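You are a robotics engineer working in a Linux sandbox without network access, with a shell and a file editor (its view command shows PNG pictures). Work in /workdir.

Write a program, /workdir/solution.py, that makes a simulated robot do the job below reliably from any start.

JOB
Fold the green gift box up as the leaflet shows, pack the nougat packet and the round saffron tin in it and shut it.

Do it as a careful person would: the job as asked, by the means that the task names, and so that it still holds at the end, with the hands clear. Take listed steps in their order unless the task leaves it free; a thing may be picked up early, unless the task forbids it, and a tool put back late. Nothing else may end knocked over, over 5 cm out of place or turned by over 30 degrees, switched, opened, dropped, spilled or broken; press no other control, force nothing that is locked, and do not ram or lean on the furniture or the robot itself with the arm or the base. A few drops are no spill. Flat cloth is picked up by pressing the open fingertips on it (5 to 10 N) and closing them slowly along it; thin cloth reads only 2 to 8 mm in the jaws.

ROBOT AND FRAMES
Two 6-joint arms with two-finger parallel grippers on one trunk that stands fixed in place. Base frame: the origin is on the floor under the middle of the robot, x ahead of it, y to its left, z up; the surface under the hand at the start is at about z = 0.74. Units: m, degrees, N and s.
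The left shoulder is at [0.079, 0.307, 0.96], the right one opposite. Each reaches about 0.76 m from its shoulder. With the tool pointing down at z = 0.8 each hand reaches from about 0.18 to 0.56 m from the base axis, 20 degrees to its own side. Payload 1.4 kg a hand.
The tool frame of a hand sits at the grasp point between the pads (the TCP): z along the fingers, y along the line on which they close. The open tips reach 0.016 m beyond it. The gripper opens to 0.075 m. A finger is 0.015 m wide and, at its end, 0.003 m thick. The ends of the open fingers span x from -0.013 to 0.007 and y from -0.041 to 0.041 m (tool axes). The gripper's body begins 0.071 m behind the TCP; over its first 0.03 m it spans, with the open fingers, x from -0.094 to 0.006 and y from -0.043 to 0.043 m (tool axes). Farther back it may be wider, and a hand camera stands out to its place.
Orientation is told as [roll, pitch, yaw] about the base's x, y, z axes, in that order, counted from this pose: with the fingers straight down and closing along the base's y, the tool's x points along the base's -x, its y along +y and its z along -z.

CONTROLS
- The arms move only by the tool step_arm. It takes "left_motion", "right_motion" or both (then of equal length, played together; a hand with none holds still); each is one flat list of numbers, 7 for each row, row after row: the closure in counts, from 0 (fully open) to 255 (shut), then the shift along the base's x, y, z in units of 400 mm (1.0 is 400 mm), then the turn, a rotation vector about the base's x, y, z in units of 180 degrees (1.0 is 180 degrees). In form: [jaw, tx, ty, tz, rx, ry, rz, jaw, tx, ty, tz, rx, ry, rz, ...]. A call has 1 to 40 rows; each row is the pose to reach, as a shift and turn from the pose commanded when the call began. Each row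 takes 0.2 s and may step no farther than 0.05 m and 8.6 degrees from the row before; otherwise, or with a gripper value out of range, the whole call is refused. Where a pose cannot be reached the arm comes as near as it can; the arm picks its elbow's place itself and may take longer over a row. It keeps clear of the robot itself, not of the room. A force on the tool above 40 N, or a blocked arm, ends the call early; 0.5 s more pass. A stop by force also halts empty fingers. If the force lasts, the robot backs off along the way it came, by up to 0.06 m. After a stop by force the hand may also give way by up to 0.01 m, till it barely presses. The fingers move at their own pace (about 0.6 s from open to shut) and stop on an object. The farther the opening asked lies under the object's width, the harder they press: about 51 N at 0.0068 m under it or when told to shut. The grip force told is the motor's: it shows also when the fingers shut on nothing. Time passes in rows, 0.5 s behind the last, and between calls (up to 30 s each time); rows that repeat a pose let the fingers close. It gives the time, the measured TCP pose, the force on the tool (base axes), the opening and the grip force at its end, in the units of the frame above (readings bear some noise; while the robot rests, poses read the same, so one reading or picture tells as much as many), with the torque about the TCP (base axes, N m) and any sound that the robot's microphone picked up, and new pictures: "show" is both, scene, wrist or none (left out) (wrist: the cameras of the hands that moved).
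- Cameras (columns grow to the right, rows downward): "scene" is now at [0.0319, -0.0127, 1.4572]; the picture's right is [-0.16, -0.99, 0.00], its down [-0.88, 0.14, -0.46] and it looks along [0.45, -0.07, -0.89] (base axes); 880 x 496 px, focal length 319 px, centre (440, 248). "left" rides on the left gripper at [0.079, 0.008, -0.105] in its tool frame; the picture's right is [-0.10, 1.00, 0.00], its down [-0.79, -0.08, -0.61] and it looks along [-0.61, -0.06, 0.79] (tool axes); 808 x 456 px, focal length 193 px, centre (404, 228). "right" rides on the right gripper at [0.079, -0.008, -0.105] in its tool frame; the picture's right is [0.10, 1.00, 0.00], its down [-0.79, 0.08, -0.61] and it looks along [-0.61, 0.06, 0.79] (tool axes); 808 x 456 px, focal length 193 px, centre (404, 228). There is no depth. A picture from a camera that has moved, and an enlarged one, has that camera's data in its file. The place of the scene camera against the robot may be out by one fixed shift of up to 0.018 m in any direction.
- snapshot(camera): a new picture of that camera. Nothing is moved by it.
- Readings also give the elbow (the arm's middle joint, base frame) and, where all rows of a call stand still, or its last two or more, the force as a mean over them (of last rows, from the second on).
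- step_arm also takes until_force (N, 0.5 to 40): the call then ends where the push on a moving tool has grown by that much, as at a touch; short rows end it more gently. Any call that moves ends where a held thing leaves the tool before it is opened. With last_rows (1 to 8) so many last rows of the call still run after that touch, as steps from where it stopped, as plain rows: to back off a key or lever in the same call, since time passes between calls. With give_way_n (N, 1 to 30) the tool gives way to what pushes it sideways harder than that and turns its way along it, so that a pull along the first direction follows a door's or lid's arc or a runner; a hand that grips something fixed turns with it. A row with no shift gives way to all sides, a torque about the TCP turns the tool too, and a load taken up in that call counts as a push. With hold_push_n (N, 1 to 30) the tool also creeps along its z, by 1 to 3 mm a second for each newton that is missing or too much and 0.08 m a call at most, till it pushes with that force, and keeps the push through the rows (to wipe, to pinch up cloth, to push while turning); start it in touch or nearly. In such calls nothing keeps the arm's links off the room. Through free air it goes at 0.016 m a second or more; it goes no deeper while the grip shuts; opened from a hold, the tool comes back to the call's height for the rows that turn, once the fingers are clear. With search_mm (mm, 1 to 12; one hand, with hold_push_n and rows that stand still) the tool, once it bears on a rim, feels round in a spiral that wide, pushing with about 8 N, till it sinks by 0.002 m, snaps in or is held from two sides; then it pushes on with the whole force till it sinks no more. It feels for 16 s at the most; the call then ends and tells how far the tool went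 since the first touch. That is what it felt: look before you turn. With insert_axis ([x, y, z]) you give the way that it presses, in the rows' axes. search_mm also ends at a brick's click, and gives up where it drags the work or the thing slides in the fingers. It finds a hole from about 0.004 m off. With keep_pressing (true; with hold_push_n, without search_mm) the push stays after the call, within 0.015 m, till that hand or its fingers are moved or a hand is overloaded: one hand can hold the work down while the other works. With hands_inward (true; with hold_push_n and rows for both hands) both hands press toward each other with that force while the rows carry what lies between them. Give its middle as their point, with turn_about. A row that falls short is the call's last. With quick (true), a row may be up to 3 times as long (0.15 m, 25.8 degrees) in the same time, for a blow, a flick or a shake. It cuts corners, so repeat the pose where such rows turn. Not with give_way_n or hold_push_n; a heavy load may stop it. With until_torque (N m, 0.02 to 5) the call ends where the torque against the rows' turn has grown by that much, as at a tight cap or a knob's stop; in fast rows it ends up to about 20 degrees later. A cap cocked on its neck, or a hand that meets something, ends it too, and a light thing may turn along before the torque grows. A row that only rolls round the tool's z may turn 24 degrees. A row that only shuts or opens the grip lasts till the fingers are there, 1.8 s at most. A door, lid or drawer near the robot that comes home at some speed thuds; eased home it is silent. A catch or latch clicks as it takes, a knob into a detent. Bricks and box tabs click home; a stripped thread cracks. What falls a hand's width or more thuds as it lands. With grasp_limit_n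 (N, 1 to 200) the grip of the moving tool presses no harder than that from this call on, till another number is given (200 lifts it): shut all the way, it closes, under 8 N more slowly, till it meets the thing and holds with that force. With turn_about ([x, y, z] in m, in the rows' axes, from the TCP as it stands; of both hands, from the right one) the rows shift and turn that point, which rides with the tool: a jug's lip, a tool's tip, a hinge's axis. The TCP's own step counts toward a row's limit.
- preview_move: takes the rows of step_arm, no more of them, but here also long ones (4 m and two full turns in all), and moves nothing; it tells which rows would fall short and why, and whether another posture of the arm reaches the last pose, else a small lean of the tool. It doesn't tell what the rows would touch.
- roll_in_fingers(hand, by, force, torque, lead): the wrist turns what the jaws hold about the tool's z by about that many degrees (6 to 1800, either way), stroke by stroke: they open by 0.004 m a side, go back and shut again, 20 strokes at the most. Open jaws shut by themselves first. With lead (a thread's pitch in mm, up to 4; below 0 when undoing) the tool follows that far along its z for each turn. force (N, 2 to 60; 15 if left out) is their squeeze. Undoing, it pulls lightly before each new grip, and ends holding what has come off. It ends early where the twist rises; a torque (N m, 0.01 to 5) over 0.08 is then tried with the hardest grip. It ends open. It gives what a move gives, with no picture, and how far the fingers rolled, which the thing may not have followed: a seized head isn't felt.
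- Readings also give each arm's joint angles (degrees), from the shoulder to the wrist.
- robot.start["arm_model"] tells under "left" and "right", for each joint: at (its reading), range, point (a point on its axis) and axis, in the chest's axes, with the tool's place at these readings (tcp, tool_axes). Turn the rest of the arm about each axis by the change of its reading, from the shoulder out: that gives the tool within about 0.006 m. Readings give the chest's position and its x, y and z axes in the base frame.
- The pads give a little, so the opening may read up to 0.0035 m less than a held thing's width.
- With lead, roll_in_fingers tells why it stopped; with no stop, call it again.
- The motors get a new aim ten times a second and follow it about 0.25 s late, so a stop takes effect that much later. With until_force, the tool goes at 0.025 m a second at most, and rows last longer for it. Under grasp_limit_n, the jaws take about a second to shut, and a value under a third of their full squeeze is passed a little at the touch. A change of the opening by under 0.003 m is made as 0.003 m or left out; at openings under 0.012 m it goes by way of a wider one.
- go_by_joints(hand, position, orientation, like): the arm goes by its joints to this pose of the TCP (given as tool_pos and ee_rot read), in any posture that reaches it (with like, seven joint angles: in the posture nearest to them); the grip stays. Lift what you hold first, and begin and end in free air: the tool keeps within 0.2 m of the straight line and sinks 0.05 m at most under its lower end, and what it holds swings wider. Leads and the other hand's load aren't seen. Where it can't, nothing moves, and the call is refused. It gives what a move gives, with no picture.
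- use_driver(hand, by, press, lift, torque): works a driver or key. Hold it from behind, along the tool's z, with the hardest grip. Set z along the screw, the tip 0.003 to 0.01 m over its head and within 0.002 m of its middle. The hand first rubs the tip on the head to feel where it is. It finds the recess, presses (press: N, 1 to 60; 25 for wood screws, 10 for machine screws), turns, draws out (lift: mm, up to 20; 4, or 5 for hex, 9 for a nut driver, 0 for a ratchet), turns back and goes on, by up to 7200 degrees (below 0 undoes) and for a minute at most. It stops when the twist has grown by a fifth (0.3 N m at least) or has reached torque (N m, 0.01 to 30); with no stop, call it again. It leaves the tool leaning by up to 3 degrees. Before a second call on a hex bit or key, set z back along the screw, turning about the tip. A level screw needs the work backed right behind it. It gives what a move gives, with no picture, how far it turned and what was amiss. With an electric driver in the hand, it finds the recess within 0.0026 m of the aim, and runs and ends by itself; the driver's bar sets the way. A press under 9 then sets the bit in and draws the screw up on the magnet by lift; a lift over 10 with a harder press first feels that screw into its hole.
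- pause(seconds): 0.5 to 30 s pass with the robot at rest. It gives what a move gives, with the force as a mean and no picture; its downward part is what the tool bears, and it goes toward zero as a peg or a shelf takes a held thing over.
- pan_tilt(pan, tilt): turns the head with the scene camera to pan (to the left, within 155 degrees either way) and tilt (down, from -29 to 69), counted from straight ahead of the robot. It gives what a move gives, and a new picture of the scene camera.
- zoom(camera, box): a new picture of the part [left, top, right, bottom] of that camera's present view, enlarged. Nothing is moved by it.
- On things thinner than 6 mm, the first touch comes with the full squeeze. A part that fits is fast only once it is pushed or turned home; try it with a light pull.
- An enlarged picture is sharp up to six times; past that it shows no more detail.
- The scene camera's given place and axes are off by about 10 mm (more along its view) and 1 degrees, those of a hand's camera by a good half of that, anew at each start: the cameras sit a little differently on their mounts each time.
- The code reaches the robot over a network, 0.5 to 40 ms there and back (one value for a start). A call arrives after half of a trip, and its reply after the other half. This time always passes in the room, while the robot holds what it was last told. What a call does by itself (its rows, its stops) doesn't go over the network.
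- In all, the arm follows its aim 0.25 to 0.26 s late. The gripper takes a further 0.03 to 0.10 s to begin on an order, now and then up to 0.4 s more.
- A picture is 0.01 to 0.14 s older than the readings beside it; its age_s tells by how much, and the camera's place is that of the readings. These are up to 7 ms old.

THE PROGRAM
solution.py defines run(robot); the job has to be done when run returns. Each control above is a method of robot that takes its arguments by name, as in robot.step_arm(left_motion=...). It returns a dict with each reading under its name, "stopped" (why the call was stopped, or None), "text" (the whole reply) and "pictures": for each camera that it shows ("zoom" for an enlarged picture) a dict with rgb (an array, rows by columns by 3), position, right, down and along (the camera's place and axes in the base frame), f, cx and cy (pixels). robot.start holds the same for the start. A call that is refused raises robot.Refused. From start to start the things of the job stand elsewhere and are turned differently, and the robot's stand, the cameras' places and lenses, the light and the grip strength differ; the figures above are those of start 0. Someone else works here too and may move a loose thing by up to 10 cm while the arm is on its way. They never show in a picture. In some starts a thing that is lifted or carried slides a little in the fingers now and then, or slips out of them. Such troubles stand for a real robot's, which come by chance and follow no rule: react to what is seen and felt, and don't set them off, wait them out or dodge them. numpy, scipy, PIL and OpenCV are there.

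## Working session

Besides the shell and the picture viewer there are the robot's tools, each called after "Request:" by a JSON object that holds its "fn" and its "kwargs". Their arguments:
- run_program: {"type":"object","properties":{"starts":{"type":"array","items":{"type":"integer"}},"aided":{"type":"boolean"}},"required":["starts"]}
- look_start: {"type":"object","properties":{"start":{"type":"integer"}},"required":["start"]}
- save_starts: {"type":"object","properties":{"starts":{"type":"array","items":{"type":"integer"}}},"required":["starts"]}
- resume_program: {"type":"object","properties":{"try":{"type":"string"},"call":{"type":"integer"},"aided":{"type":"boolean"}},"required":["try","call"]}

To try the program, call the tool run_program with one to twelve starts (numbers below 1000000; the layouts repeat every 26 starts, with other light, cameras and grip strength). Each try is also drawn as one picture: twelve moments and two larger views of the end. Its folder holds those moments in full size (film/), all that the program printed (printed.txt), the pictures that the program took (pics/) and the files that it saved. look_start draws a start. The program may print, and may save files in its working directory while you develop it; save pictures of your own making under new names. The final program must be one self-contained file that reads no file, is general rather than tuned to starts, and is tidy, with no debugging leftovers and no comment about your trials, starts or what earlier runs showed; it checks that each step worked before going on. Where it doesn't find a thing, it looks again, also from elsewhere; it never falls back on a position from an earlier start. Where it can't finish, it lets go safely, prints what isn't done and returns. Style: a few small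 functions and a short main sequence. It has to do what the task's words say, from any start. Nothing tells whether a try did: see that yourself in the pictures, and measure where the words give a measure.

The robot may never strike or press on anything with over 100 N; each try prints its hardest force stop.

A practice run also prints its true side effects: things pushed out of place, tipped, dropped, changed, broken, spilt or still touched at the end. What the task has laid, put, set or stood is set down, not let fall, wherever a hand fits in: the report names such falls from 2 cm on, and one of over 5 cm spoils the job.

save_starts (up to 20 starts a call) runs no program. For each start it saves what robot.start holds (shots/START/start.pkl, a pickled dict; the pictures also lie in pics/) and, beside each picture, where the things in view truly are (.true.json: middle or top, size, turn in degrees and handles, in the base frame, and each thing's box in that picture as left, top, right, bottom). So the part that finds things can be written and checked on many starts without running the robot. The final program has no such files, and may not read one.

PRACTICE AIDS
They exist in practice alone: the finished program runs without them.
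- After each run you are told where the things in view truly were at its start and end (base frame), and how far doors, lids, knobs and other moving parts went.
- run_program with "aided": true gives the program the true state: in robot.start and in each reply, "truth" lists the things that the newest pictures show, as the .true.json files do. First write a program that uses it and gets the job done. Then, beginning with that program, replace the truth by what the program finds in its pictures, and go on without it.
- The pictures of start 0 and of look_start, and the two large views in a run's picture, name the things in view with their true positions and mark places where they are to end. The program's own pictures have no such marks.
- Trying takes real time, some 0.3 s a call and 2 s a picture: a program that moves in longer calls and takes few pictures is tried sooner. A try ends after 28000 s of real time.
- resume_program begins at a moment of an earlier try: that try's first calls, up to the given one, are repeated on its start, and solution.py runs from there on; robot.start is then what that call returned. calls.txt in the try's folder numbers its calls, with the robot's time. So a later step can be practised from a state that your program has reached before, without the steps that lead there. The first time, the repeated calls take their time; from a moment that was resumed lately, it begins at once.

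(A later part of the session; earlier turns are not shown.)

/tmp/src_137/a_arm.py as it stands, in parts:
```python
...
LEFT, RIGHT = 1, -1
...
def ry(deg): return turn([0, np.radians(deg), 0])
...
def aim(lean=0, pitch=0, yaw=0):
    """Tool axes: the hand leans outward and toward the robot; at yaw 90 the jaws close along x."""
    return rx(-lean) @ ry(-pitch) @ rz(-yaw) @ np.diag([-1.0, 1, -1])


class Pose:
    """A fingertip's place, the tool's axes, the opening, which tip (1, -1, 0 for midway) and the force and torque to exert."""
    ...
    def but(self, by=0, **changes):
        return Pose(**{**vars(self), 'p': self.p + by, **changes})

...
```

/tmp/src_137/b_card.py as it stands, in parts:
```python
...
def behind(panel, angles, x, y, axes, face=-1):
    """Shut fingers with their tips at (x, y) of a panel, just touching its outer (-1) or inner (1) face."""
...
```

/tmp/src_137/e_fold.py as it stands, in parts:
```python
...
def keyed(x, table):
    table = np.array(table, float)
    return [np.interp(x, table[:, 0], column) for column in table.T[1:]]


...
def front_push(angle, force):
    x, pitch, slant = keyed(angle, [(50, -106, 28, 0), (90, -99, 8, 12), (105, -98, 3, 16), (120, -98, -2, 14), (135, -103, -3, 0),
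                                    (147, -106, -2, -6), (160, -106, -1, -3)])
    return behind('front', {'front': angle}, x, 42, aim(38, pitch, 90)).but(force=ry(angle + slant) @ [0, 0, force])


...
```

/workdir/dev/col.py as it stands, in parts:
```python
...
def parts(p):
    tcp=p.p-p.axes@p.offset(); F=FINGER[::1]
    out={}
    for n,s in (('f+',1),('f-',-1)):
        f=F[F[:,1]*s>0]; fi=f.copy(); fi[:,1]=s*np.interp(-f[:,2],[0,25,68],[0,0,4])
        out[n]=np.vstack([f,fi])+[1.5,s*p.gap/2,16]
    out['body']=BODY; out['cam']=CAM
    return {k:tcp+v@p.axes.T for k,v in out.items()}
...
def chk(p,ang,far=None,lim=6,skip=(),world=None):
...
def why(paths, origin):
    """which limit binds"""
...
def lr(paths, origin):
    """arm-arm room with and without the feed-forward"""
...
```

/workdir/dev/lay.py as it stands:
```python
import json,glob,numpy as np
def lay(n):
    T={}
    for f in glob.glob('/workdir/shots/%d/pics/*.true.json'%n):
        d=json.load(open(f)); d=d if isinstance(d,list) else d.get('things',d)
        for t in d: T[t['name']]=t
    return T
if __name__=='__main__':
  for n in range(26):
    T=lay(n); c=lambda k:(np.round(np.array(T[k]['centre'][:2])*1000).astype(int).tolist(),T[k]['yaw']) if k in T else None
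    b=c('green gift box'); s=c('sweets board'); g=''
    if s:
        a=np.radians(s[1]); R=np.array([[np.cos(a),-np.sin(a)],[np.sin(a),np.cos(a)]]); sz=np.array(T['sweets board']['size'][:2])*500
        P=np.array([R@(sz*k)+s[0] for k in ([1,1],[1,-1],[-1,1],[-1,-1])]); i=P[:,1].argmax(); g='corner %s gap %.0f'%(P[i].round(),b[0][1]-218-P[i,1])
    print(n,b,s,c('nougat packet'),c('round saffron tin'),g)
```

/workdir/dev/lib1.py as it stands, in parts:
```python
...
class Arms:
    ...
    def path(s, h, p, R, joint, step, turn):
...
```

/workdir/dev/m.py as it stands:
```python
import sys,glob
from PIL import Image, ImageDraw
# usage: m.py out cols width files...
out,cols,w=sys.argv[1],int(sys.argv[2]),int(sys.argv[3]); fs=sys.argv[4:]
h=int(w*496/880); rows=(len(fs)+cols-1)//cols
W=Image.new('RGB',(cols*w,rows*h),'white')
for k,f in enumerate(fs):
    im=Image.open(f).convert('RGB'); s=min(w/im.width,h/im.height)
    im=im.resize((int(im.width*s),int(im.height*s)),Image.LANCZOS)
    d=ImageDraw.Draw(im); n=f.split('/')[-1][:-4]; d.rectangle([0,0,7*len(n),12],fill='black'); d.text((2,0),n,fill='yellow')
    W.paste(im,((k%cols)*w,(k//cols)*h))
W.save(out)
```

```bash
cd /workdir && grep -n -A22 "== bendf" runs/138_start110/log.txt | cut -c1-260; echo; grep -n -A16 "== bendf" runs/138_start116/log.txt | cut -c1-200; echo; sed -n 85,135p runs/137_start110/calls.txt | cut -c1-330; cat runs/137_start110/printed.txt
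```

```text
34:== bendf 90 362s
35-L92 hold_down n308 moved(1,0)-0  | l(-6,0,-1) w70 F17
36-L95 crease_front n260 moved(0,0)0  | l(-6,0,-1) w70 F18 r(3,-4,1) w0 F7
37-T95 crease_front   | l(-6,0,-1) w70 F18 r(3,-4,1) w0 F7
38-T96 crease_front   | l(-10,0,-3) w70 F19 r(2,-4,0) w0 F10
39-T97 crease_front   | l(-11,-1,-2) w70 F18 r(9,-3,-2) w0 F8
40-  !98 ['stopped in row 2 (left hand): the force on the tool passed its limit at 40 N (the readings are from after the stop); the commanded pose is now the measured one']
41-TROUBLE a move ended early: stopped in row 2 (left hand): the force on the tool passed its limit at 40 N (the readings ['crease_wall:921', 'crease_front:1019', 'move:274', 'send:258']
42-L106 withdraw n280 moved(10,-38)10  | 
43-  measured 0 {'front': 66} [None]
44-RETRY crease_wall front
45-  miss (5,17,0) (-8,-9,-1)
46-  miss (-7,3,0) (7,5,-1)
47-  miss (-7,2,0) (8,5,-1)
48-L114 slide n269 moved(3,-8)1  | 
49-L116 hold_down n243 moved(2,-1)-0  | l(-9,3,-1) w69 F22
50-L119 crease_front n235 moved(1,0)0  | l(-10,3,-1) w69 F22 r(15,-3,8) w0 F6
51-T119 crease_front   | l(-10,3,-1) w69 F22 r(15,-3,8) w0 F6
52-T120 crease_front   | l(-14,2,-3) w70 F22 r(19,1,0) w0 F6
53-T121 crease_front   | l(-15,1,-3) w70 F21 r(9,2,-1) w0 F11
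54-T122 crease_front   | l(-15,1,-3) w70 F22 r(8,2,-1) w0 F14
55-T123 crease_front   | l(-15,1,-4) w70 F22 r(5,2,-2) w0 F17
56-T124 crease_front   | l(-15,1,-3) w70 F22 r(5,3,-2) w0 F21

48:== bendf 119 523s
49-L121 hold_down n284 moved(0,0)-0  | l(-5,1,-1) w69 F19
50-L124 crease_front n208 moved(1,0)0  | l(-6,1,-1) w69 F17 r(-1,-5,0) w0 F8
51-T124 crease_front   | l(-6,1,-1) w69 F17 r(-1,-5,0) w0 F8
52-T125 crease_front   | l(-9,0,-2) w69 F17 r(4,-5,0) w0 F4
53-T126 crease_front   | l(-10,-1,-2) w69 F18 r(7,-4,-2) w0 F9
54-T127 crease_front   | l(-11,0,-3) w69 F17 r(18,2,-6) w0 F10
55-T128 crease_front   | l(-11,-1,-3) w69 F18 r(5,3,-9) w0 F15
56-T129 crease_front   | l(-11,0,-3) w69 F19 r(4,4,-11) w0 F16
57-T130 crease_front   | l(-11,0,-3) w69 F15 r(-2,4,-6) w0 F26
58-T131 crease_front   | l(-11,0,-3) w69 F18 r(-2,4,-7) w0 F29
59-L140 withdraw n272 moved(0,0)0  | 
60-  measured 0 {'front': 94} [None]
61-== front 140 628s
62-L148 withdraw n310 moved(3,-1)1  | 
63-L150 hold_down n249 moved(0,0)0  | r(-7,5,-1) w58 F18
64-  measured 1 {'back_ear': 0} [None]

85 261.5 s zoom
86 266.1 s step_arm
87 271.5 s step_arm
88 271.6 s zoom
89 273.0 s step_arm
90 274.4 s step_arm
91 276.4 s step_arm
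92 278.2 s step_arm
93 280.1 s step_arm
94 282.5 s step_arm
95 284.7 s step_arm
96 289.4 s step_arm
97 290.8 s step_arm
98 292.6 s step_arm
99 293.9 s step_arm
100 296.9 s step_arm
101 298.6 s step_arm
102 300.0 s step_arm
103 302.9 s step_arm
104 303.0 s zoom
105 308.8 s step_arm
106 315.9 s step_arm
107 318.1 s step_arm
108 319.1 s step_arm
109 323.0 s step_arm
110 327.2 s step_arm
111 327.2 s zoom
112 333.5 s step_arm
113 339.7 s step_arm
114 341.2 s step_arm
115 342.2 s step_arm
116 346.6 s step_arm
117 350.2 s step_arm
118 350.2 s zoom
119 356.7 s step_arm
120 362.9 s step_arm
121 364.2 s step_arm
122 365.2 s step_arm
123 369.6 s step_arm
124 373.0 s step_arm
125 373.0 s zoom
126 379.4 s step_arm
127 385.6 s step_arm
128 387.1 s step_arm
129 388.0 s step_arm
130 392.4 s step_arm
131 395.8 s step_arm
132 395.8 s zoom
133 402.5 s step_arm
134 402.5 s zoom
135 407.8 s step_arm
Stopped: a step failed 6 times. Not done: stand the front wall up, bend the back wall, stand the back wall up, fold the left ears in, fold the right ears in, roll and lock the right wall, roll and lock the left wall, pack the nougat packet, pack the saffron tin, shut the lid.
```

```bash
cd /workdir && cat dev/x1.py; cat dev/r.sh; cat b.sh mk.sh; python3 dev/lay.py
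```

```text
def st(name, *a):
    def f(A): until(A, *a)
    f.__name__ = name; return f
ALL = [st('prepare', is_ready, prepare), st('bendf', is_bent, bend_wall, 'front'), st('front', is_upright, crease_wall, 'front'), st('bendb', is_bent, bend_wall, 'back'),
       st('back', is_upright, crease_wall, 'back'), st('earsl', ears_are_in, fold_ears, LEFT), st('earsr', ears_are_in, fold_ears, RIGHT),
       st('right', has_clicked, make_side, RIGHT), st('left', has_clicked, make_side, LEFT), st('nougat', is_packed, pack_in, NOUGAT),
       st('tin', is_packed, pack_in, TIN), st('shut', is_shut, shut_lid)]
def run(robot):
    if DRY: return stages(robot, ALL)
    stages(robot, ALL[0:10])
#!/bin/bash
# r.sh FIRST LAST [run stage]: choose the stages that solution.py runs
cd /workdir
if [ -z "$3" ]; then R="stages(robot, ALL[$1:$2])"; else R="stages(robot, ALL[$1:$2], ('$3', '$4'))"; grep -H "^== $4 " runs/$3/log.txt; fi
sed -i "\$s/.*/    $R/" dev/x1.py && ./b.sh
#!/bin/bash
cd /workdir; cat src/a_arm.py src/b_card.py src/c_see.py src/d_find.py dev/h.py src/e_fold.py src/f_goods.py src/g_lid.py src/h_main.py dev/x1.py > solution.py; python3 -m py_compile solution.py
#!/bin/bash
cd /workdir; cat src/a_arm.py src/b_card.py src/c_see.py src/d_find.py src/e_fold.py src/f_goods.py src/g_lid.py src/h_main.py | grep -v '  #D$' | python3 -c "import sys,re; sys.stdout.write(re.sub(r'\n{4,}', '\n\n\n', sys.stdin.read()))" > solution.py; python3 -m py_compile solution.py; python3 -m pyflakes solution.py 2>/dev/null; wc solution.py
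0 ([345, 50], -90.0) ([339, -327], -75.0) ([385, -315], -75.0) ([296, -338], -75.0) corner [ 414. -240.] gap 72
1 ([395, 150], -90.0) ([436, -246], 154.0) ([414, -289], 154.0) ([456, -206], 154.0) corner [ 419. -132.] gap 64
2 ([395, 50], -90.0) ([492, -366], -141.0) ([522, -403], -141.0) ([464, -331], -141.0) corner [ 483. -251.] gap 83
3 ([345, 200], -90.0) None ([398, -141], 9.0) ([413, -233], 9.0) 
4 ([295, 100], -90.0) None ([390, -328], -135.0) ([325, -262], -135.0) 
5 ([395, 250], -90.0) None ([516, -189], -166.0) ([492, -99], -166.0) 
6 ([345, 100], -90.0) ([428, -318], -55.0) ([468, -291], -55.0) ([391, -344], -55.0) corner [ 469. -210.] gap 92
7 ([395, 100], -90.0) ([403, -280], -4.0) ([407, -232], -4.0) ([400, -325], -4.0) corner [ 345. -181.] gap 63
8 ([445, 200], -90.0) None ([455, -159], -31.0) ([407, -238], -31.0) 
9 ([295, 150], -90.0) ([297, -259], -37.0) ([326, -221], -37.0) ([270, -295], -37.0) corner [ 302. -144.] gap 76
10 ([445, 250], -90.0) None ([529, -126], 44.0) ([593, -193], 44.0) 
11 ([395, 150], -90.0) ([462, -233], -174.0) ([467, -281], -174.0) ([457, -188], -174.0) corner [ 517. -132.] gap 64
12 ([345, 200], -90.0) None ([434, -145], 9.0) ([448, -237], 9.0) 
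13 ([395, 100], -90.0) None ([498, -268], -31.0) ([450, -348], -31.0) 
14 ([345, 100], -90.0) ([332, -281], -171.0) ([340, -329], -171.0) ([325, -237], -171.0) corner [ 381. -177.] gap 59
15 ([445, 150], -90.0) ([584, -263], 72.0) ([539, -248], 72.0) ([627, -277], 72.0) corner [ 514. -172.] gap 104
16 ([445, 100], -90.0) None ([535, -274], -22.0) ([501, -360], -22.0) 
17 ([345, 150], -90.0) None ([435, -248], -102.0) ([344, -228], -102.0) 
18 ([392, 163], -89.0) None ([411, -302], -174.0) ([401, -210], -174.0) 
19 ([445, 50], -90.0) ([501, -328], 67.0) ([457, -309], 67.0) ([542, -346], 67.0) corner [ 439. -231.] gap 63
20 ([395, 50], -90.0) ([446, -359], 172.0) ([439, -407], 172.0) ([452, -315], 172.0) corner [ 395. -256.] gap 88
21 ([445, 250], -90.0) None ([486, -131], 55.0) ([562, -185], 55.0) 
22 ([345, 200], -90.0) ([347, -210], -163.0) ([361, -256], -163.0) ([334, -167], -163.0) corner [ 381. -100.] gap 82
23 ([395, 250], -90.0) None ([423, -114], -77.0) ([332, -134], -77.0) 
24 ([445, 200], -90.0) None ([477, -162], -2.0) ([474, -255], -2.0) 
25 ([295, 50], -90.0) ([324, -361], -150.0) ([348, -402], -150.0) ([301, -322], -150.0) corner [ 333. -246.] gap 78
```

```bash
cd /workdir && cat dev/col.py | head -120; cat dev/dry.py | head -120; ls runs/138_start107 runs/138_start107/pics | head -70
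```

```text
"""offline clearance of a hand (left-hand notation) to the card"""
import sys; sys.path.insert(0,'/workdir')
import numpy as np, cv2, pickle
import solution as S
from solution import *
def box(x,y,z,d=7):
    g=np.stack(np.meshgrid(*[np.linspace(a,b,int((b-a)/d)+2) for a,b in (x,y,z)]),-1).reshape(-1,3)
    return g[(np.isin(g[:,0],x))|np.isin(g[:,1],y)|np.isin(g[:,2],z)]
th=np.radians(np.arange(0,360,15))
BODY=np.vstack([box((-94,6),(-47,47),(-101,-71)), np.vstack([np.c_[-44+33*np.cos(th),33*np.sin(th),np.full(len(th),z)] for z in range(-190,-100,8)])])
c=box((-22,22),(-22,22),(-22,5)); CAM=np.vstack([c@ry(-37.6).T+[79,0,-105], box((0,70),(-12,12),(-140,-125))])
def parts(p):
    tcp=p.p-p.axes@p.offset(); F=FINGER[::1]
    out={}
    for n,s in (('f+',1),('f-',-1)):
        f=F[F[:,1]*s>0]; fi=f.copy(); fi[:,1]=s*np.interp(-f[:,2],[0,25,68],[0,0,4])
        out[n]=np.vstack([f,fi])+[1.5,s*p.gap/2,16]
    out['body']=BODY; out['cam']=CAM
    return {k:tcp+v@p.axes.T for k,v in out.items()}
def poly_d(pts,poly):
    a=np.array(poly,float); b=np.roll(a,-1,0); d=b-a; L=(d*d).sum(1)+1e-9
    t=np.clip(((pts[:,None]-a)*d).sum(2)/L,0,1); dist=np.linalg.norm(pts[:,None]-a-t[...,None]*d,axis=2).min(1)
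    y=pts[:,1,None]; cross=((a[:,1]>y)!=(b[:,1]>y))&(pts[:,0,None]<a[:,0]+(y-a[:,1])*d[:,0]/np.where(d[:,1]==0,1,d[:,1]))
    return np.where(cross.sum(1)%2,0,dist)
def chk(p,ang,far=None,lim=6,skip=(),world=None):
    P=parts(p); res={}
    for k,v in P.items():
        z=(v if world is None else v@world[0].T+world[1])[:,2].min()
        if z<lim: res['table/'+k]=z
        for sgn,an in ((1,ang),(-1,far or ang)):
            for n in PANELS:
                if n in skip and k[0]=='f': continue
                r,s=placed(n,an); q=(v*[1,sgn,1]-s)@r; q=q[np.abs(q[:,2]-1.5)<lim+2]
                if len(q):
                    d=np.hypot(poly_d(q[:,:2],PANELS[n][3]),q[:,2]-1.5).min()-1.5
                    key=('~' if sgn<0 and n not in('floor','front','back','lid','tuck') else '')+n+'/'+k
                    if d<lim: res[key]=min(d,res.get(key,99))
    return ' '.join('%s:%.0f'%kv for kv in res.items())
class F_: start=pickle.load(open('/workdir/shots/0/start.pkl','rb'))
RIG=Rig(F_)
def room(side,poses,x=400,ys=(50,150,250),other=None):
    o=[]
    for y in ys:
        RIG.origin=np.array([x,y,740.])
        RIG.arms[-side].wanted=np.radians([-60,0,100,70,90,0]) if other is None else RIG.solve(-side,other,EASY_POSTURE)
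        o.append(int(RIG.room({side:poses})))
    return o
def clear(p,ang,far=None,skip=(),cap=25,near=16):
    """least clearance of the hand, leaving out skipped panels for the fingers and the table near the tips"""
    P=parts(p); best=cap
    for k,v in P.items():
        if k[0]=='f': v=v[::3]
        w=v[np.linalg.norm(v-p.p,axis=1)>near] if k[0]=='f' else v
        best=min(best,w[:,2].min())
        for sgn,an in ((1,ang),(-1,far or ang)):
            for n in PANELS:
                if n in skip and k[0]=='f' and sgn>0: continue
                r,s=placed(n,an); q=(w*[1,sgn,1]-s)@r; q=q[np.abs(q[:,2]-1.5)<best+1.5]
                if len(q): best=min(best,np.hypot(poly_d(q[:,:2],PANELS[n][3]),q[:,2]-1.5).min()-1.5)
    return best
def why(paths, origin):
    """which limit binds"""
    RIG.origin=np.array([*origin,740.]); o=[]; sp={}
    for s,p in paths.items():
        a=RIG.arms[s]; q=a.inverse(*RIG.tool(s,p),EASY_POSTURE)
        if q is None: return NAME[s][0]+' out'
        m=np.degrees(np.abs(a.limits-q[:,None]).min(1)); c,r=sp[s]=a.spheres(q)
        t=np.linalg.norm(np.maximum(c[:,[0,2]]-[160,875],0),axis=1)-r
        o.append('%s J%d:%.0f j3=%.0f tr%.0f'%(NAME[s][0],m.argmin()+1,m.min(),np.degrees(q[2]),t.min()))
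    if len(sp)==2:
        d=np.linalg.norm(sp[1][0][:,None]-sp[-1][0],axis=2)-sp[1][1][:,None]-sp[-1][1]; i,j=np.unravel_index(d.argmin(),d.shape); o.append('LR%.0f(%d,%d)'%(d.min(),i,j))
    return ' '.join(o)
def lr(paths, origin):
    """arm-arm room with and without the feed-forward"""
    RIG.origin=np.array([*origin,740.]); sp={}
    for s,p in paths.items():
        a=RIG.arms[s]; q=a.inverse(*RIG.tool(s,p),EASY_POSTURE)
        if q is None: return -99
        ff=a.forward(q)[2][:3].T@RIG.frame(s)@p.force/STIFFNESS
        sp[s]=[a.spheres(q),a.spheres(q+ff)]
    return int(min((np.linalg.norm(sp[1][k][0][:,None]-sp[-1][k][0],axis=2)-sp[1][k][1][:,None]-sp[-1][k][1]).min() for k in (0,1)))
import sys; sys.path.insert(0,'/workdir')
import pickle, solution as S, numpy as np, io,contextlib,os
class Fake:
    def __init__(s,b): s.start=pickle.load(open('/workdir/shots/0/start.pkl','rb')); s.BOX=b
    def __getattr__(s,n): return lambda **k: dict(s.start, pictures={'zoom':0}, text='clock heard: click, click', stopped=None, truth=[], left_grip_width=0.008, right_grip_width=0.008)
os.chdir('/tmp'); S.DRY=True
sys.path.insert(0,'/workdir/dev'); import col
pl=S.Rig.plan
def where():
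    f=sys._getframe(3); return '%s:%d<%s:%d'%(f.f_code.co_name,f.f_lineno,f.f_back.f_code.co_name,f.f_back.f_lineno)
def plan(A,paths,step,swing):
    out=pl(A,paths,step,swing); n=len(next(iter(out.values()))); worst={}
    def note(k,v,lim):
        if v<lim and v<worst.get(k,(99,))[0]: worst[k]=(v,i)
    for i in list(range(0,n,1 if swing else 2))+[n-1]:
        qs={s:(out[s][i][0] if s in out else A.arms[s].wanted) for s in S.NAME}
        ps={s:(out[s][i][1] if s in out else A.arms[s].pose) for s in S.NAME}
        ff={s:(0 if ps[s] is None else A.arms[s].forward(qs[s])[2][:3].T@A.frame(s)@ps[s].force/S.STIFFNESS) for s in qs}
        sp={s:A.arms[s].spheres(q+ff[s]) for s,q in qs.items()}
        for s in out:
            a=A.arms[s]; note(S.NAME[s][0]+'lead',230-np.linalg.norm(a.forward(qs[s]+ff[s])[0]-a.forward(qs[s])[0]),0)
        d=np.linalg.norm(sp[1][0][:,None]-sp[-1][0],axis=2)-sp[1][1][:,None]-sp[-1][1]; a,b=np.unravel_index(d.argmin(),d.shape)
        note('LR(%d,%d)'%(a,b) if 0 else 'LR',d.min(),12)
        for s in out:
            a=A.arms[s]; m=np.degrees(np.abs(a.limits-(qs[s]+ff[s])[:,None]).min(1)); note(S.NAME[s][0]+'J%d'%(m.argmin()+1),m.min(),5)
            c,r=sp[s]; note(S.NAME[s][0]+'trunk',(np.linalg.norm(np.maximum(c[:,[0,2]]-[160,875],0),axis=1)-r).min(),5)
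            q,p=out[s][i]; sw=swing and p is paths[s][0]
            if os.environ.get('SW') and not sw: continue
            if CHK:
                for h in col.chk(A.pose_of(s,q,p),S.half(A.folds,s),S.half(A.folds,-s),lim=float(os.environ.get("SW",7)) if sw else 3).replace(' ear','_ear').split():
                    k,v=h.split(':')
                    if (sw and i>0) or '/f' not in k: note(S.NAME[s][0]+('*' if sw else ' ')+k,float(v),99)
    if worst: print('  ',where(),' '.join('%s=%.0f@%d/%d'%(k,*v,n) for k,v in worst.items()),file=sys.stderr)
    return out
S.look=S.glance=lambda *a,**k:None
S.fit_box=lambda v,o,y,g:(-abs(g[0,'back']-12),o,y)
S.measure=lambda A,s,**r:A.folds.get((s,list(r)[0].replace('_',' ')),0)
S.side_angles=lambda *a:(0,0); S.clear_of_board=lambda A:A.robot.r.BOX[1]; S.is_loaded=lambda A:True; S.has_clicked=lambda *a:sys._getframe(1).f_code.co_name=='until'
def cal(A,n):
    for s in S.NAME:
        for w in S.VIEWS[:n]:
            p=S.Pose(w[:3],S.aim(*w[3:]))
            if A.room({s:[p]})>=8: A.move({s:p},swing=True)
        S.park(A,s)
LOC={}
def loc(A,name):
    for a,c in S.LOOKOUTS[::-1]: A.move({-1: A.in_room(-1, a, S.rz(-(a[1]+300)/6)@S.aim(0,25), 75)}, swing=True)
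    if name in A.laid or os.environ.get('INBOX') and A.folds.get((1,'outer')): return A.origin+[8,-S.ACROSS[name],20],0
    return np.array([385,-315,765.]),(-75 if name==S.NOUGAT else 0)
S.locate=loc; S.hand_view=lambda *a:[0]; S.find=lambda v,n,top,*a:(2,top,-75 if n==S.NOUGAT and top[1]<0 else 0); S.SAW=lambda *a:0
S.Rig.tip=lambda A,s:A.at(s).p
S.calibrate=cal; S.find_blank=lambda A:S.park(A,1,-1)
CHK=os.environ.get('CHK','1')=='1'; S.Rig.plan=plan
for b in ([[345,50,740.]] if len(sys.argv)<2 else [[*([385]*(',' not in a)),*map(float,a.split(',')),740.] for a in sys.argv[1:]]):
    print(b,file=sys.stderr)
    try:
        with contextlib.redirect_stdout(io.StringIO()): S.run(Fake(b))
        print('ok',file=sys.stderr)
    except S.Failed as e:
        import traceback; print('FAIL',e,[(f.name,f.lineno) for f in traceback.extract_tb(e.__traceback__)][3:-3],file=sys.stderr)
runs/138_start107:
back.pkl
bendb.pkl
bendf.pkl
calls.txt
earsl.pkl
earsr.pkl
film
film.png
front.pkl
left.pkl
log.txt
look002.pkl
look003.pkl
look012.pkl
look024.pkl
look031.pkl
look032.pkl
look061.pkl
look063.pkl
look065.pkl
look074.pkl
look090.pkl
look092.pkl
look095.pkl
look110.pkl
look118.pkl
look126.pkl
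look128.pkl
look137.pkl
look153.pkl
look155.pkl
look162.pkl
look178.pkl
look186.pkl
look188.pkl
look212.pkl
look214.pkl
look238.pkl
look240.pkl
look254.pkl
look263.pkl
look287.pkl
look295.pkl
look297.pkl
look306.pkl
look328.pkl
look348.pkl
pics
prepare.pkl
printed.txt
right.pkl
shots26.pkl
shots6.pkl
solution.py

runs/138_start107/pics:
000_left.json
000_left.png
000_right.json
000_right.png
000_scene.json
000_scene.png
002_scene.json
002_scene.png
003_zoom.json
003_zoom.png
004_left.json
004_left.png
005_left.json
```

```bash
cd /workdir && cat > /tmp/hh.py <<'E'
import sys; sys.path.insert(0,'/workdir/dev')
from col import *
from scipy.spatial import cKDTree
def hh(a,b):
    A=parts(a); B={k:v*[1,-1,1] for k,v in parts(b).items()}
    r=sorted((cKDTree(v).query(w)[0].min(),k,l) for k,v in A.items() for l,w in B.items())
    return ' '.join('%s/%s:%.0f'%(k,l,d) for d,k,l in r[:3])
hold=Pose([50, 25, 3], aim(33, 0, 90), 70)
for a in (105,120,135,147,160):
    p=front_push(a,0)
    print(a,p.p.round(), hh(hold.but(by=[-11,0,0]),p), [why({LEFT:hold.but(by=[-11,0,0]),RIGHT:p},o) for o in ((410,138),(410,200))])
print(hold.axes.round(2))
E
python3 /tmp/hh.py; grep -h "berth" runs/138_*/log.txt runs/134_*/log.txt; for r in runs/134_*; do echo $r; grep -A10 "== bendf" $r/log.txt | grep crease_front | cut -d'|' -f2 | tr '\n' ';'; echo; done
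```

```text
105 [-50.  42.  43.] body/body:36 body/f+:44 body/f-:49 ['l J6:41 j3=103 tr226 r J5:66 j3=100 tr143 LR22(3,3)', 'l J6:30 j3=103 tr228 r J5:69 j3=84 tr143 LR22(3,3)']
120 [-40.  42.  40.] body/f+:29 body/body:30 body/f-:35 ['l J6:41 j3=103 tr226 r J5:61 j3=92 tr160 LR11(3,3)', 'l J6:30 j3=103 tr228 r J5:63 j3=76 tr160 LR11(3,3)']
135 [-27.  42.  38.] body/f+:17 body/f-:22 f-/f+:24 ['l J6:41 j3=103 tr226 r J5:59 j3=88 tr174 LR6(3,3)', 'l J6:30 j3=103 tr228 r J5:62 j3=71 tr174 LR6(3,3)']
147 [-18.  42.  33.] body/f+:10 body/f-:14 f-/f+:16 ['l J6:41 j3=103 tr226 r J5:60 j3=87 tr182 LR3(3,3)', 'l J6:30 j3=103 tr228 r J2:61 j3=69 tr177 LR3(3,3)']
160 [-12.  42.  23.] body/f+:5 body/f-:7 f-/f+:9 ['l J6:41 j3=103 tr226 r J5:61 j3=87 tr186 LR-0(3,3)', 'l J6:30 j3=103 tr228 r J2:60 j3=69 tr173 LR-0(3,3)']
[[-0.   1.   0. ]
 [ 0.8  0.  -0.5]
 [-0.5 -0.  -0.8]]
berth (410,147)
berth (410,130)
berth (410,138)
berth (402,130)
berth (410,168)
berth (410,130)
berth (410,148)
berth (410,130)
berth (410,130)
berth (410,153)
berth (410,130)
runs/134_start56
 l(-5,1,0) w70 F16 r(4,-6,3) w0 F7; l(-5,1,0) w70 F16 r(4,-6,3) w0 F7; l(-5,1,0) w70 F16 r(3,-5,2) w0 F8; l(-5,1,0) w70 F15 r(15,-1,-3) w0 F6; l(-5,1,0) w70 F15 r(11,1,-6) w0 F11; l(-5,1,0) w70 F14 r(3,1,-7) w0 F15; l(-5,1,0) w70 F14 r(2,2,-9) w0 F17; l(-5,1,0) w70 F14 r(-2,2,-6) w0 F24; l(-5,1,0) w70 F14 r(-3,2,-4) w0 F29;
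runs/134_start57
 l(-4,2,0) w70 F15 r(1,-4,1) w0 F7; l(-4,2,0) w70 F15 r(1,-4,1) w0 F7; l(-4,2,0) w70 F14 r(2,-4,0) w0 F7; l(-4,1,1) w70 F17 r(8,-3,-2) w0 F9; l(-4,1,0) w70 F15 r(16,2,-8) w0 F11; l(-4,1,0) w70 F14 r(3,3,-9) w0 F16; l(-4,1,0) w70 F15 r(-1,4,-10) w0 F19; l(-4,1,0) w70 F15 r(-2,4,-8) w0 F25; l(-3,1,0) w70 F14 r(-3,4,-8) w0 F28;
runs/134_start59
 l(-5,0,1) w70 F15 r(1,-5,0) w0 F7; l(-5,0,1) w70 F15 r(1,-5,0) w0 F7; l(-6,0,0) w70 F17 r(4,-6,0) w0 F5; l(-5,0,2) w70 F17 r(9,-4,-2) w0 F9; l(-5,0,1) w70 F15 r(17,2,-7) w0 F10; l(-5,0,1) w70 F15 r(4,2,-8) w0 F14; l(-5,0,1) w70 F13 r(3,3,-9) w0 F17; l(-5,0,1) w70 F14 r(0,3,-6) w0 F25; l(-5,0,1) w70 F15 r(-1,3,-6) w0 F28;
runs/134_start60
 l(-4,-1,0) w70 F14 r(3,-5,2) w0 F7; l(-4,0,0) w70 F14 r(3,-5,2) w0 F7; l(-4,0,0) w70 F15 r(5,-3,1) w0 F6; l(-5,0,1) w70 F16 r(10,-3,-1) w0 F9; l(-4,0,0) w70 F14 r(15,1,-6) w0 F10; l(-4,0,0) w70 F14 r(4,2,-8) w0 F14; l(-4,0,0) w70 F15 r(0,3,-10) w0 F17; l(-3,0,0) w70 F14 r(-1,3,-8) w0 F23; l(-4,0,0) w70 F14 r(-2,2,-6) w0 F27;
runs/134_start62
 l(-3,0,1) w70 F16 r(5,-12,9) w0 F6; l(-3,0,1) w70 F16 r(5,-12,9) w0 F6; l(-3,0,1) w70 F17 r(9,-12,8) w0 F7; l(-3,0,1) w70 F15 r(21,-2,-1) w0 F8; l(-4,0,0) w70 F16 r(10,-1,-4) w0 F13; l(-4,0,0) w70 F16 r(5,0,-5) w0 F15; l(-4,0,0) w70 F16 r(6,1,-9) w0 F16; l(-3,0,0) w70 F15 r(0,1,-5) w0 F24; l(-3,0,0) w70 F16 r(0,1,-6) w0 F28;
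runs/134_start67
 l(-6,-1,3) w70 F16 r(4,-7,4) w0 F7; l(-6,-1,3) w70 F16 r(4,-7,4) w0 F7; l(-6,-1,3) w70 F18 r(4,-8,3) w0 F8;TROUBLE a move ended early: stopped in row 4 (left hand): the force on the tool passed its limit at 40 N (the readings ['crease_wall:917', 'crease_front:999', 'move:273', 'send:257'];
runs/134_start73
 l(-4,0,1) w69 F16 r(6,-12,9) w0 F7; l(-4,0,1) w69 F16 r(6,-12,9) w0 F7; l(-3,0,1) w69 F18 r(9,-12,7) w0 F9; l(-3,0,1) w69 F14 r(21,-3,-2) w0 F8; l(-3,0,1) w69 F15 r(9,-2,-4) w0 F11; l(-3,0,1) w69 F14 r(6,-1,-5) w0 F17; l(-4,0,1) w69 F13 r(5,0,-5) w0 F21; l(-3,0,0) w69 F12 r(3,2,-5) w0 F25; l(-3,0,0) w69 F14 r(2,2,-6) w0 F27;
runs/134_start78
 l(-5,1,2) w70 F18 r(2,-4,1) w0 F7; l(-5,1,2) w70 F18 r(2,-4,1) w0 F7; l(-5,1,2) w70 F17 r(3,-4,-1) w0 F8; l(-5,1,2) w70 F17 r(10,-4,-2) w0 F9; l(-5,1,1) w70 F16 r(15,0,-7) w0 F11; l(-4,1,1) w70 F17 r(3,0,-9) w0 F14; l(-4,1,1) w70 F15 r(0,1,-9) w0 F19; l(-4,1,1) w70 F16 r(0,2,-8) w0 F25; l(-4,1,1) w70 F16 r(-1,3,-7) w0 F27;
```

```bash
cd /workdir && ls runs/138_start107/pics | grep png | tr '\n' ' '; ls runs/138_start107/film
```

```text
000_left.png 000_right.png 000_scene.png 002_scene.png 003_zoom.png 004_left.png 005_left.png 007_left.png 010_right.png 011_right.png 013_right.png 016_zoom.png 019_zoom.png 021_zoom.png 033_zoom.png 043_zoom.png 044_zoom.png 045_left.png 047_left.png 049_left.png 050_left.png 052_left.png 053_left.png 055_left.png 056_left.png 058_left.png 060_left.png 061_left.png 062_left.png 064_left.png 066_right.png 068_right.png 069_right.png 071_right.png 072_right.png 073_right.png 075_right.png 076_right.png 078_right.png 079_right.png 081_right.png 082_right.png 083_right.png 086_zoom.png 088_zoom.png 090_zoom.png 101_zoom.png 119_zoom.png 121_zoom.png 125_zoom.png 141_zoom.png 150_zoom.png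 159_zoom.png 162_zoom.png 171_zoom.png 189_zoom.png 192_zoom.png 200_zoom.png 218_zoom.png 226_zoom.png 228_zoom.png 254_zoom.png 257_zoom.png 282_zoom.png 284_zoom.png 299_zoom.png 309_zoom.png 334_zoom.png 343_zoom.png 345_zoom.png 354_zoom.png 378_zoom.png 380_zoom.png 382_right.png 398_zoom.png 401_zoom.png 403_zoom.png 405_right.png 407_right.png 00_0s.png
01_45s.png
02_70s.png
03_114s.png
04_168s.png
05_215s.png
06_305s.png
07_383s.png
08_527s.png
09_731s.png
10_811s.png
11_922s.png
```

```bash
cd /workdir && for s in 110 105 106 113 115 117 118; do python3 - <<E
l=[x.split() for x in open('runs/137_start$s/calls.txt') if x[0].isdigit()]
t=[float(x[1]) for x in l]; k=[x[3][0] for x in l]
s=''.join(k); i=s.index('zsszsssssssssssssss',60)
print($s,i+1,' '.join('%s%.1f'%(k[j],t[j]-t[j-1]) for j in range(i,i+28)))
E
done; cat > /tmp/hh.py <<'E'
import sys; sys.path.insert(0,'/workdir/dev')
from col import *
from scipy.spatial import cKDTree
def hh(a,b):
    A=parts(a); B={k:v*[1,-1,1] for k,v in parts(b).items()}
    r=sorted((cKDTree(v).query(w)[0].min(),k,l) for k,v in A.items() for l,w in B.items())
    return ' '.join('%s/%s:%.0f'%(k,l,d) for d,k,l in r[:2])
def fp(angle,lean,y):
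    x, pitch, slant = keyed(angle, [(50, -106, 28, 0), (90, -99, 8, 12), (105, -98, 3, 16), (120, -98, -2, 14), (135, -103, -3, 0), (147, -106, -2, -6), (160, -106, -1, -3)])
    return behind('front', {'front': angle}, x, y, aim(lean, pitch, 90))
for hx,hy,hl,g,lean,y in ((39,25,33,70,38,42),(46,25,33,70,38,42),(50,25,36,70,44,42),(50,28,36,70,44,46),(53,28,36,64,44,46)):
  hold=Pose([hx, hy, 3], aim(hl, 0, 90), g); print(hx,hy,hl,g,lean,y)
  for a in (135,160):
    p=fp(a,lean,y)
    print('  ',a,p.p.round(), hh(hold,p), '|',chk(hold,{'front':a},lim=15,skip=('floor','back')),'|',chk(p,{'front':a},lim=15,skip=('front',)), why({LEFT:hold,RIGHT:p},(410,138)), lr({LEFT:hold.but(force=[-12,0,-21]),RIGHT:p.but(force=ry(a)@[0,0,25])},(410,138)))
E
python3 /tmp/hh.py
```

```text
110 85 z0.0 s4.6 s5.4 z0.1 s1.4 s1.4 s2.0 s1.8 s1.9 s2.4 s2.2 s4.7 s1.4 s1.8 s1.3 s3.0 s1.7 s1.4 s2.9 z0.1 s5.8 s7.1 s2.2 s1.0 s3.9 s4.2 z0.0 s6.3
105 85 z0.0 s4.6 s5.4 z0.0 s1.3 s1.4 s1.5 s1.9 s1.7 s2.2 s2.1 s4.7 s1.3 s1.8 s1.3 s2.9 s1.8 s1.3 s2.9 z0.0 s5.0 s4.7 s1.6 s1.7 s1.7 s1.3 s3.6 z0.0
106 97 z0.1 s4.6 s5.3 z0.0 s1.4 s1.4 s1.7 s1.7 s1.8 s1.9 s2.1 s4.8 s1.3 s1.7 s1.4 s2.9 s1.7 s1.4 s2.9 z0.0 s4.9 s4.8 s1.5 s1.9 s1.8 s1.3 s3.5 z0.1
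113 92 z0.0 s4.6 s5.3 z0.0 s1.4 s1.4 s1.5 s1.9 s1.7 s1.9 s2.4 s4.7 s1.3 s1.7 s1.4 s2.9 s1.7 s1.3 s3.1 z0.0 s4.9 s4.8 s1.1 s1.7 s1.7 s1.3 s3.6 z0.0
115 89 z0.0 s4.6 s5.4 z0.0 s1.4 s1.3 s1.8 s1.7 s1.7 s1.9 s2.2 s4.7 s1.4 s1.7 s1.3 s2.9 s1.8 s1.3 s2.9 z0.0 s5.1 s4.7 s1.5 s1.8 s1.7 s1.3 s3.5 z0.0
117 85 z0.0 s4.6 s5.4 z0.1 s1.4 s1.4 s1.7 s1.8 s1.8 s1.9 s2.2 s4.8 s1.3 s1.7 s1.4 s3.0 s1.7 s1.4 s3.0 z0.0 s5.0 s4.8 s1.6 s2.3 s1.8 s1.3 s3.6 z0.0
118 85 z0.0 s4.6 s5.4 z0.0 s1.4 s1.3 s1.5 s1.9 s1.8 s1.9 s2.1 s4.8 s1.3 s1.7 s1.3 s3.0 s1.7 s1.3 s3.1 z0.0 s4.9 s4.8 s1.3 s1.9 s1.9 s1.4 s3.5 z0.0
39 25 33 70 38 42
   135 [-27.  42.  38.] body/f+:17 body/f-:22 | table/f+:0 table/f-:0 front/f-:-1 |  l J6:41 j3=103 tr226 r J5:59 j3=88 tr174 LR6(3,3) 6
   160 [-12.  42.  23.] body/f+:5 body/f-:7 | table/f+:0 table/f-:0 front/f-:-1 |  l J6:41 j3=103 tr226 r J5:61 j3=87 tr186 LR-0(3,3) 0
46 25 33 70 38 42
   135 [-27.  42.  38.] body/f+:23 body/f-:28 | table/f+:0 table/f-:0 front/f-:3 |  l J6:41 j3=100 tr226 r J5:59 j3=88 tr174 LR7(3,3) 7
   160 [-12.  42.  23.] body/f+:8 body/f-:13 | table/f+:0 table/f-:0 front/f-:2 |  l J6:41 j3=100 tr226 r J5:61 j3=87 tr186 LR-1(3,3) 0
50 25 36 70 44 42
   135 [-28.  42.  38.] body/f+:36 body/f-:41 | table/f+:-0 table/f-:-0 front/f-:6 |  l J6:40 j3=100 tr226 r J5:55 j3=95 tr174 LR23(3,3) 22
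   160 [-12.  42.  24.] body/f+:24 f-/f+:26 | table/f+:-0 table/f-:-0 front/f-:5 |  l J6:40 j3=100 tr226 r J5:56 j3=93 tr180 LR16(3,3) 16
50 28 36 70 44 46
   135 [-28.  46.  38.] body/f+:41 f-/f+:45 | table/f+:-0 table/f-:-0 front/f-:6 |  l J6:39 j3=100 tr226 r J5:55 j3=95 tr174 LR29(3,3) 28
   160 [-12.  46.  24.] body/f+:30 f-/f+:31 | table/f+:-0 table/f-:-0 front/f-:5 |  l J6:39 j3=100 tr226 r J5:56 j3=94 tr181 LR23(3,3) 22
53 28 36 64 44 46
   135 [-28.  46.  38.] body/f+:43 body/f-:47 | table/f+:-0 table/f-:-0 front/f-:11 |  l J6:39 j3=99 tr227 r J5:55 j3=95 tr174 LR30(3,3) 29
   160 [-12.  46.  24.] body/f+:31 body/f-:34 | table/f+:-0 table/f-:-0 front/f-:10 |  l J6:39 j3=99 tr227 r J5:56 j3=94 tr181 LR23(3,3) 23
```

```bash
cd /workdir && ls runs/137_start110/pics | grep zoom.png | tr '\n' ' '; F=$(ls runs/137_start110/pics/*_zoom.png | sed -n '13,24p'); echo $F; python3 dev/m.py /tmp/m.png 4 480 $F
```

```text
003_zoom.png 017_zoom.png 020_zoom.png 022_zoom.png 034_zoom.png 035_zoom.png 077_zoom.png 079_zoom.png 082_zoom.png 092_zoom.png 111_zoom.png 113_zoom.png 117_zoom.png 134_zoom.png 143_zoom.png 151_zoom.png 159_zoom.png 167_zoom.png 169_zoom.png 173_zoom.png 190_zoom.png 198_zoom.png 206_zoom.png 214_zoom.png 221_zoom.png 229_zoom.png 231_zoom.png 235_zoom.png 252_zoom.png 259_zoom.png 267_zoom.png 275_zoom.png 282_zoom.png 290_zoom.png 292_zoom.png 295_zoom.png 312_zoom.png 320_zoom.png 327_zoom.png 335_zoom.png 342_zoom.png 350_zoom.png 352_zoom.png 355_zoom.png 372_zoom.png 379_zoom.png 387_zoom.png 394_zoom.png 401_zoom.png 409_zoom.png 411_zoom.png 414_zoom.png 431_zoom.png runs/137_start110/pics/117_zoom.png runs/137_start110/pics/134_zoom.png runs/137_start110/pics/143_zoom.png runs/137_start110/pics/151_zoom.png runs/137_start110/pics/159_zoom.png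 runs/137_start110/pics/167_zoom.png runs/137_start110/pics/169_zoom.png runs/137_start110/pics/173_zoom.png runs/137_start110/pics/190_zoom.png runs/137_start110/pics/198_zoom.png runs/137_start110/pics/206_zoom.png runs/137_start110/pics/214_zoom.png
```

View /tmp/m.png

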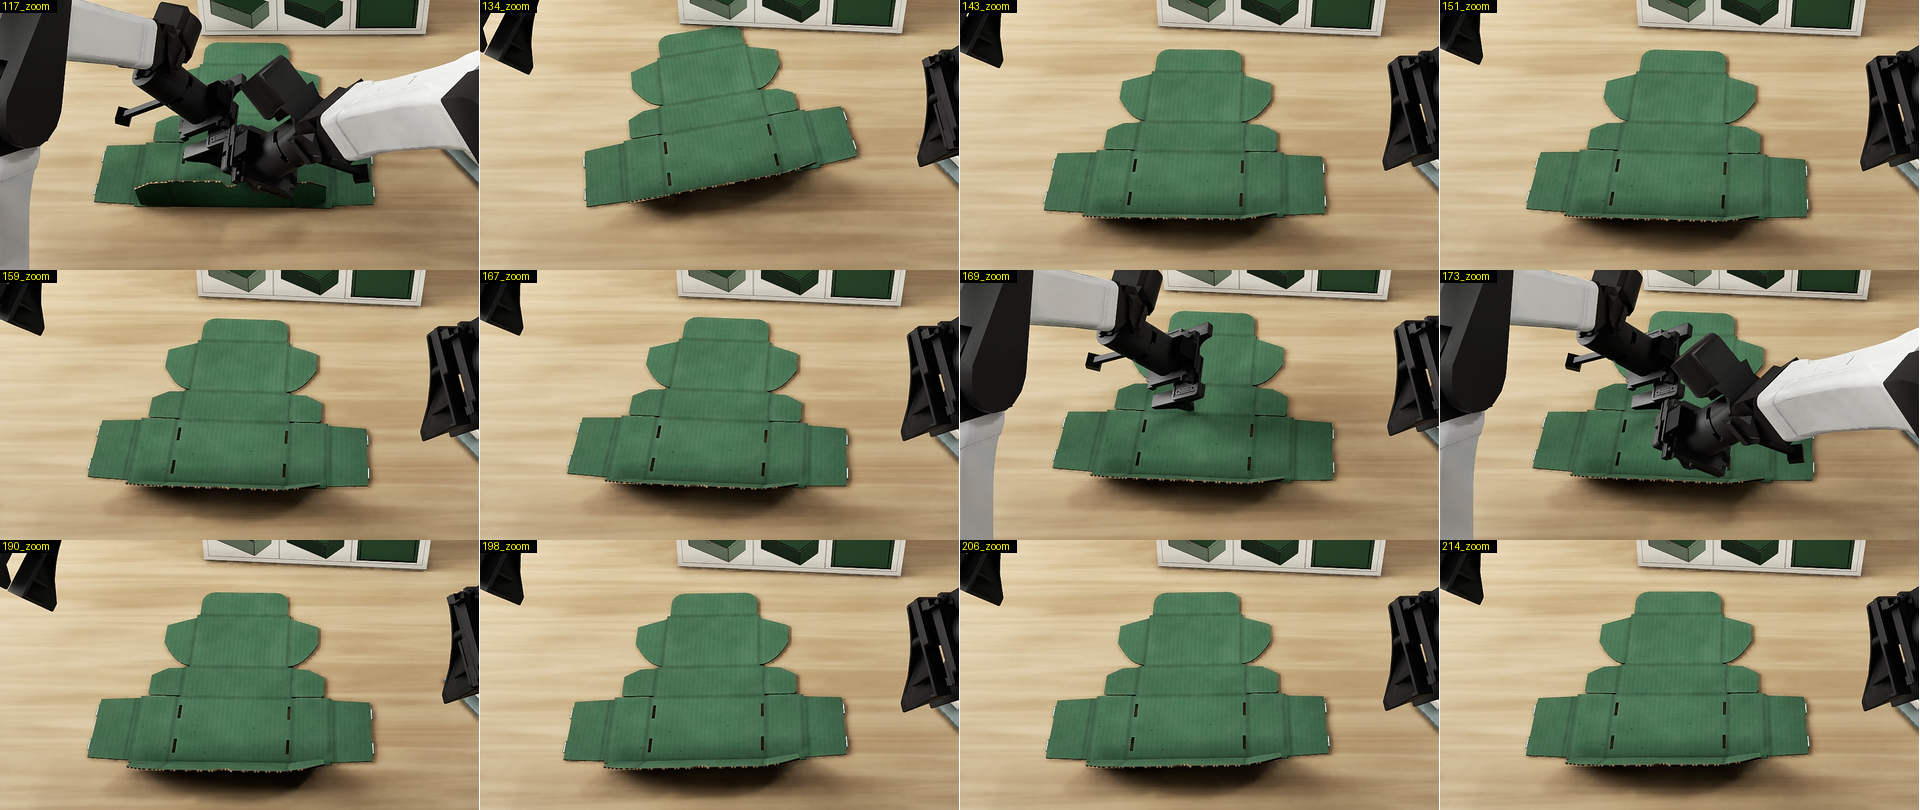

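```bash
cd /workdir && cat > solution.py <<'E'
def run(robot):
    s = robot.start
    print(s['text'][:900])
E
grep -n "stopped\|short" runs/137_start110/calls.txt | head
```

```text
(no output)
```

Request:
{"fn": "resume_program", "kwargs": {"try": "137_start110", "call": 103}}

```text
start 110: the program ran to its end; ended at 303 s after 0 calls; force stops 0; side effects: none; picture: runs/139_start110/film.png
truly, at the start (base frame, m): green gift box middle [0.345, 0.1, 0.741], turned -90.0 degrees; nougat packet middle [0.468, -0.291, 0.756], turned -55.0 degrees; green gift box inside top [0.349, 0.1, 0.743], turned -90.0 degrees; round saffron tin middle [0.391, -0.344, 0.756], turned -55.0 degrees; sweets board middle [0.428, -0.318, 0.744], turned -55.0 degrees; green gift box right inner wall middle [0.345, -0.088, 0.741], turned to 0.0 degrees (shut 90.0, open 0.0); green gift box right wall top middle [0.345, -0.056, 0.741], turned to 0.0 degrees (shut 90.0, open 0.0); green gift box left inner wall middle [0.345, 0.288, 0.741], turned to 0.0 degrees (shut 90.0, open 0.0); green gift box right outer wall middle [0.345, -0.023, 0.741], turned to -0.0 degrees (shut 90.0, open 0.0); green gift box right back ear middle [0.43, -0.015, 0.741], turned to 0.0 degrees (shut 90.0, open 0.0); green gift box left wall top middle [0.345, 0.256, 0.741], turned to 0.0 degrees (shut 90.0, open 0.0); green gift box right front ear middle [0.26, -0.015, 0.741], turned to -0.0 degrees (shut 90.0, open 0.0); green gift box left outer wall middle [0.345, 0.223, 0.741], turned to -0.0 degrees (shut 90.0, open 0.0); green gift box right lid wing middle [0.516, -0.004, 0.741], turned to 0.0 degrees (shut 90.0, open 0.0); green gift box left back ear middle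 [0.43, 0.215, 0.741], turned to 0.0 degrees (shut 90.0, open 0.0); green gift box left front ear middle [0.26, 0.215, 0.741], turned to -0.0 degrees (shut 90.0, open 0.0)
truly, at the end (base frame, m): green gift box middle [0.452, 0.114, 0.742], turned -78.0 degrees; nougat packet middle [0.468, -0.291, 0.756], turned -55.0 degrees; green gift box inside top [0.456, 0.115, 0.743], turned -78.0 degrees; round saffron tin middle [0.391, -0.344, 0.756], turned -55.0 degrees; green gift box left inner wall middle [0.413, 0.298, 0.742], turned to 0.1 degrees (shut 90.0, open 0.0); green gift box right front ear middle [0.41, -0.012, 0.768], turned to 8.0 degrees (shut 90.0, open 0.0); green gift box left wall top middle [0.42, 0.267, 0.742], turned to -0.1 degrees (shut 90.0, open 0.0); green gift box left outer wall middle [0.426, 0.235, 0.742], turned to 0.0 degrees (shut 90.0, open 0.0); green gift box left back ear middle [0.511, 0.244, 0.742], turned to 0.5 degrees (shut 90.0, open 0.0); green gift box left front ear middle [0.36, 0.212, 0.766], turned to 0.0 degrees (shut 90.0, open 0.0); green gift box right inner wall middle [0.49, -0.07, 0.742], turned to 0.1 degrees (shut 90.0, open 0.0); sweets board middle [0.428, -0.318, 0.744], turned -55.0 degrees; green gift box right wall top middle [0.484, -0.038, 0.742], turned to 0.8 degrees (shut 90.0, open 0.0); green gift box left lid wing middle [0.598, 0.251, 0.742], turned to 0.5 degrees (shut 90.0, open 0.0); green gift box right outer wall middle [0.477, -0.006, 0.742], turned to -0.0 degrees (shut 90.0, open 0.0); green gift box front wall middle [0.383, 0.1, 0.767], turned to 61.5 degrees (shut 90.0, open 0.0)
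truly, parts that move: green gift box right inner wall turns from 90 (shut) to 0 (open) degrees: 0 at the start, 0 to 0.1 on the way, 0.1 at the end; green gift box right wall top turns from 90 (shut) to 0 (open) degrees: 0 at the start, -0.1 to 1.6 on the way, 0.8 at the end; green gift box left inner wall turns from 90 (shut) to 0 (open) degrees: 0 at the start, 0 to 0.1 on the way, 0.1 at the end; green gift box right outer wall turns from 90 (shut) to 0 (open) degrees: -0 at the start, -2.1 to 0.1 on the way, -0 at the end; green gift box right back ear turns from 90 (shut) to 0 (open) degrees: 0 at the start, 0 to 0.1 on the way, 0.1 at the end; green gift box left wall top turns from 90 (shut) to 0 (open) degrees: 0 at the start, -0.1 to 0 on the way, -0.1 at the end; green gift box right front ear turns from 90 (shut) to 0 (open) degrees: -0 at the start, -0 to 42.4 on the way, 8 at the end; green gift box left outer wall turns from 90 (shut) to 0 (open) degrees: -0 at the start, -0 to 0.5 on the way, 0 at the end
clock: 302.9
left_tool_pos: [0.45, 0.3602, 0.9889]
left_ee_rot: [4.3, -26.4, -27.8]
left_ft_force: [1.5, -0.4, -0.8]
left_torque: [-0.05, -0.03, -0.03]
left_grip_width: 0.0697
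left_grasp_force: 0.0
left_joint angles: [-10.5, 12.6, 0.0, 89.5, 54.0, 77.5, -34.6]
left_elbow: [0.136, 0.3138, 1.218]
right_tool_pos: [0.3164, -0.1534, 0.9582]
right_ee_rot: [23.2, -16.1, 8.9]
right_ft_force: [0.0, 0.3, -1.2]
right_torque: [-0.04, -0.03, 0.02]
right_grip_width: 0.0
right_grasp_force: 45.0
right_joint angles: [17.1, -3.3, 0.0, 115.4, 48.6, 69.3, 8.4]
right_elbow: [0.0641, -0.2989, 1.2238]
left joints allow a turn about the tool's z of: [80.0, -160.0]
right joints allow a turn about the tool's z of: [110.0, -130.0]
chest position: [0.0, -0.0001, 0.96]
chest axes: [[1.0, 0.0, 0.0], [0.0, 1.0, 0.0], [0.0, 0.0, 1.0]]
head pan, tilt: [-0.1, 61.9]
```

```bash
cd /workdir && cat > solution.py <<'E'
def run(robot):
    s = robot.start
    print(s['stopped'], [l for l in s['text'].split('\n') if not any(k in l for k in ('elbow', 'chest', 'head', 'allow', 'torque', 'grasp'))])
E
```

```text
(no output)
```

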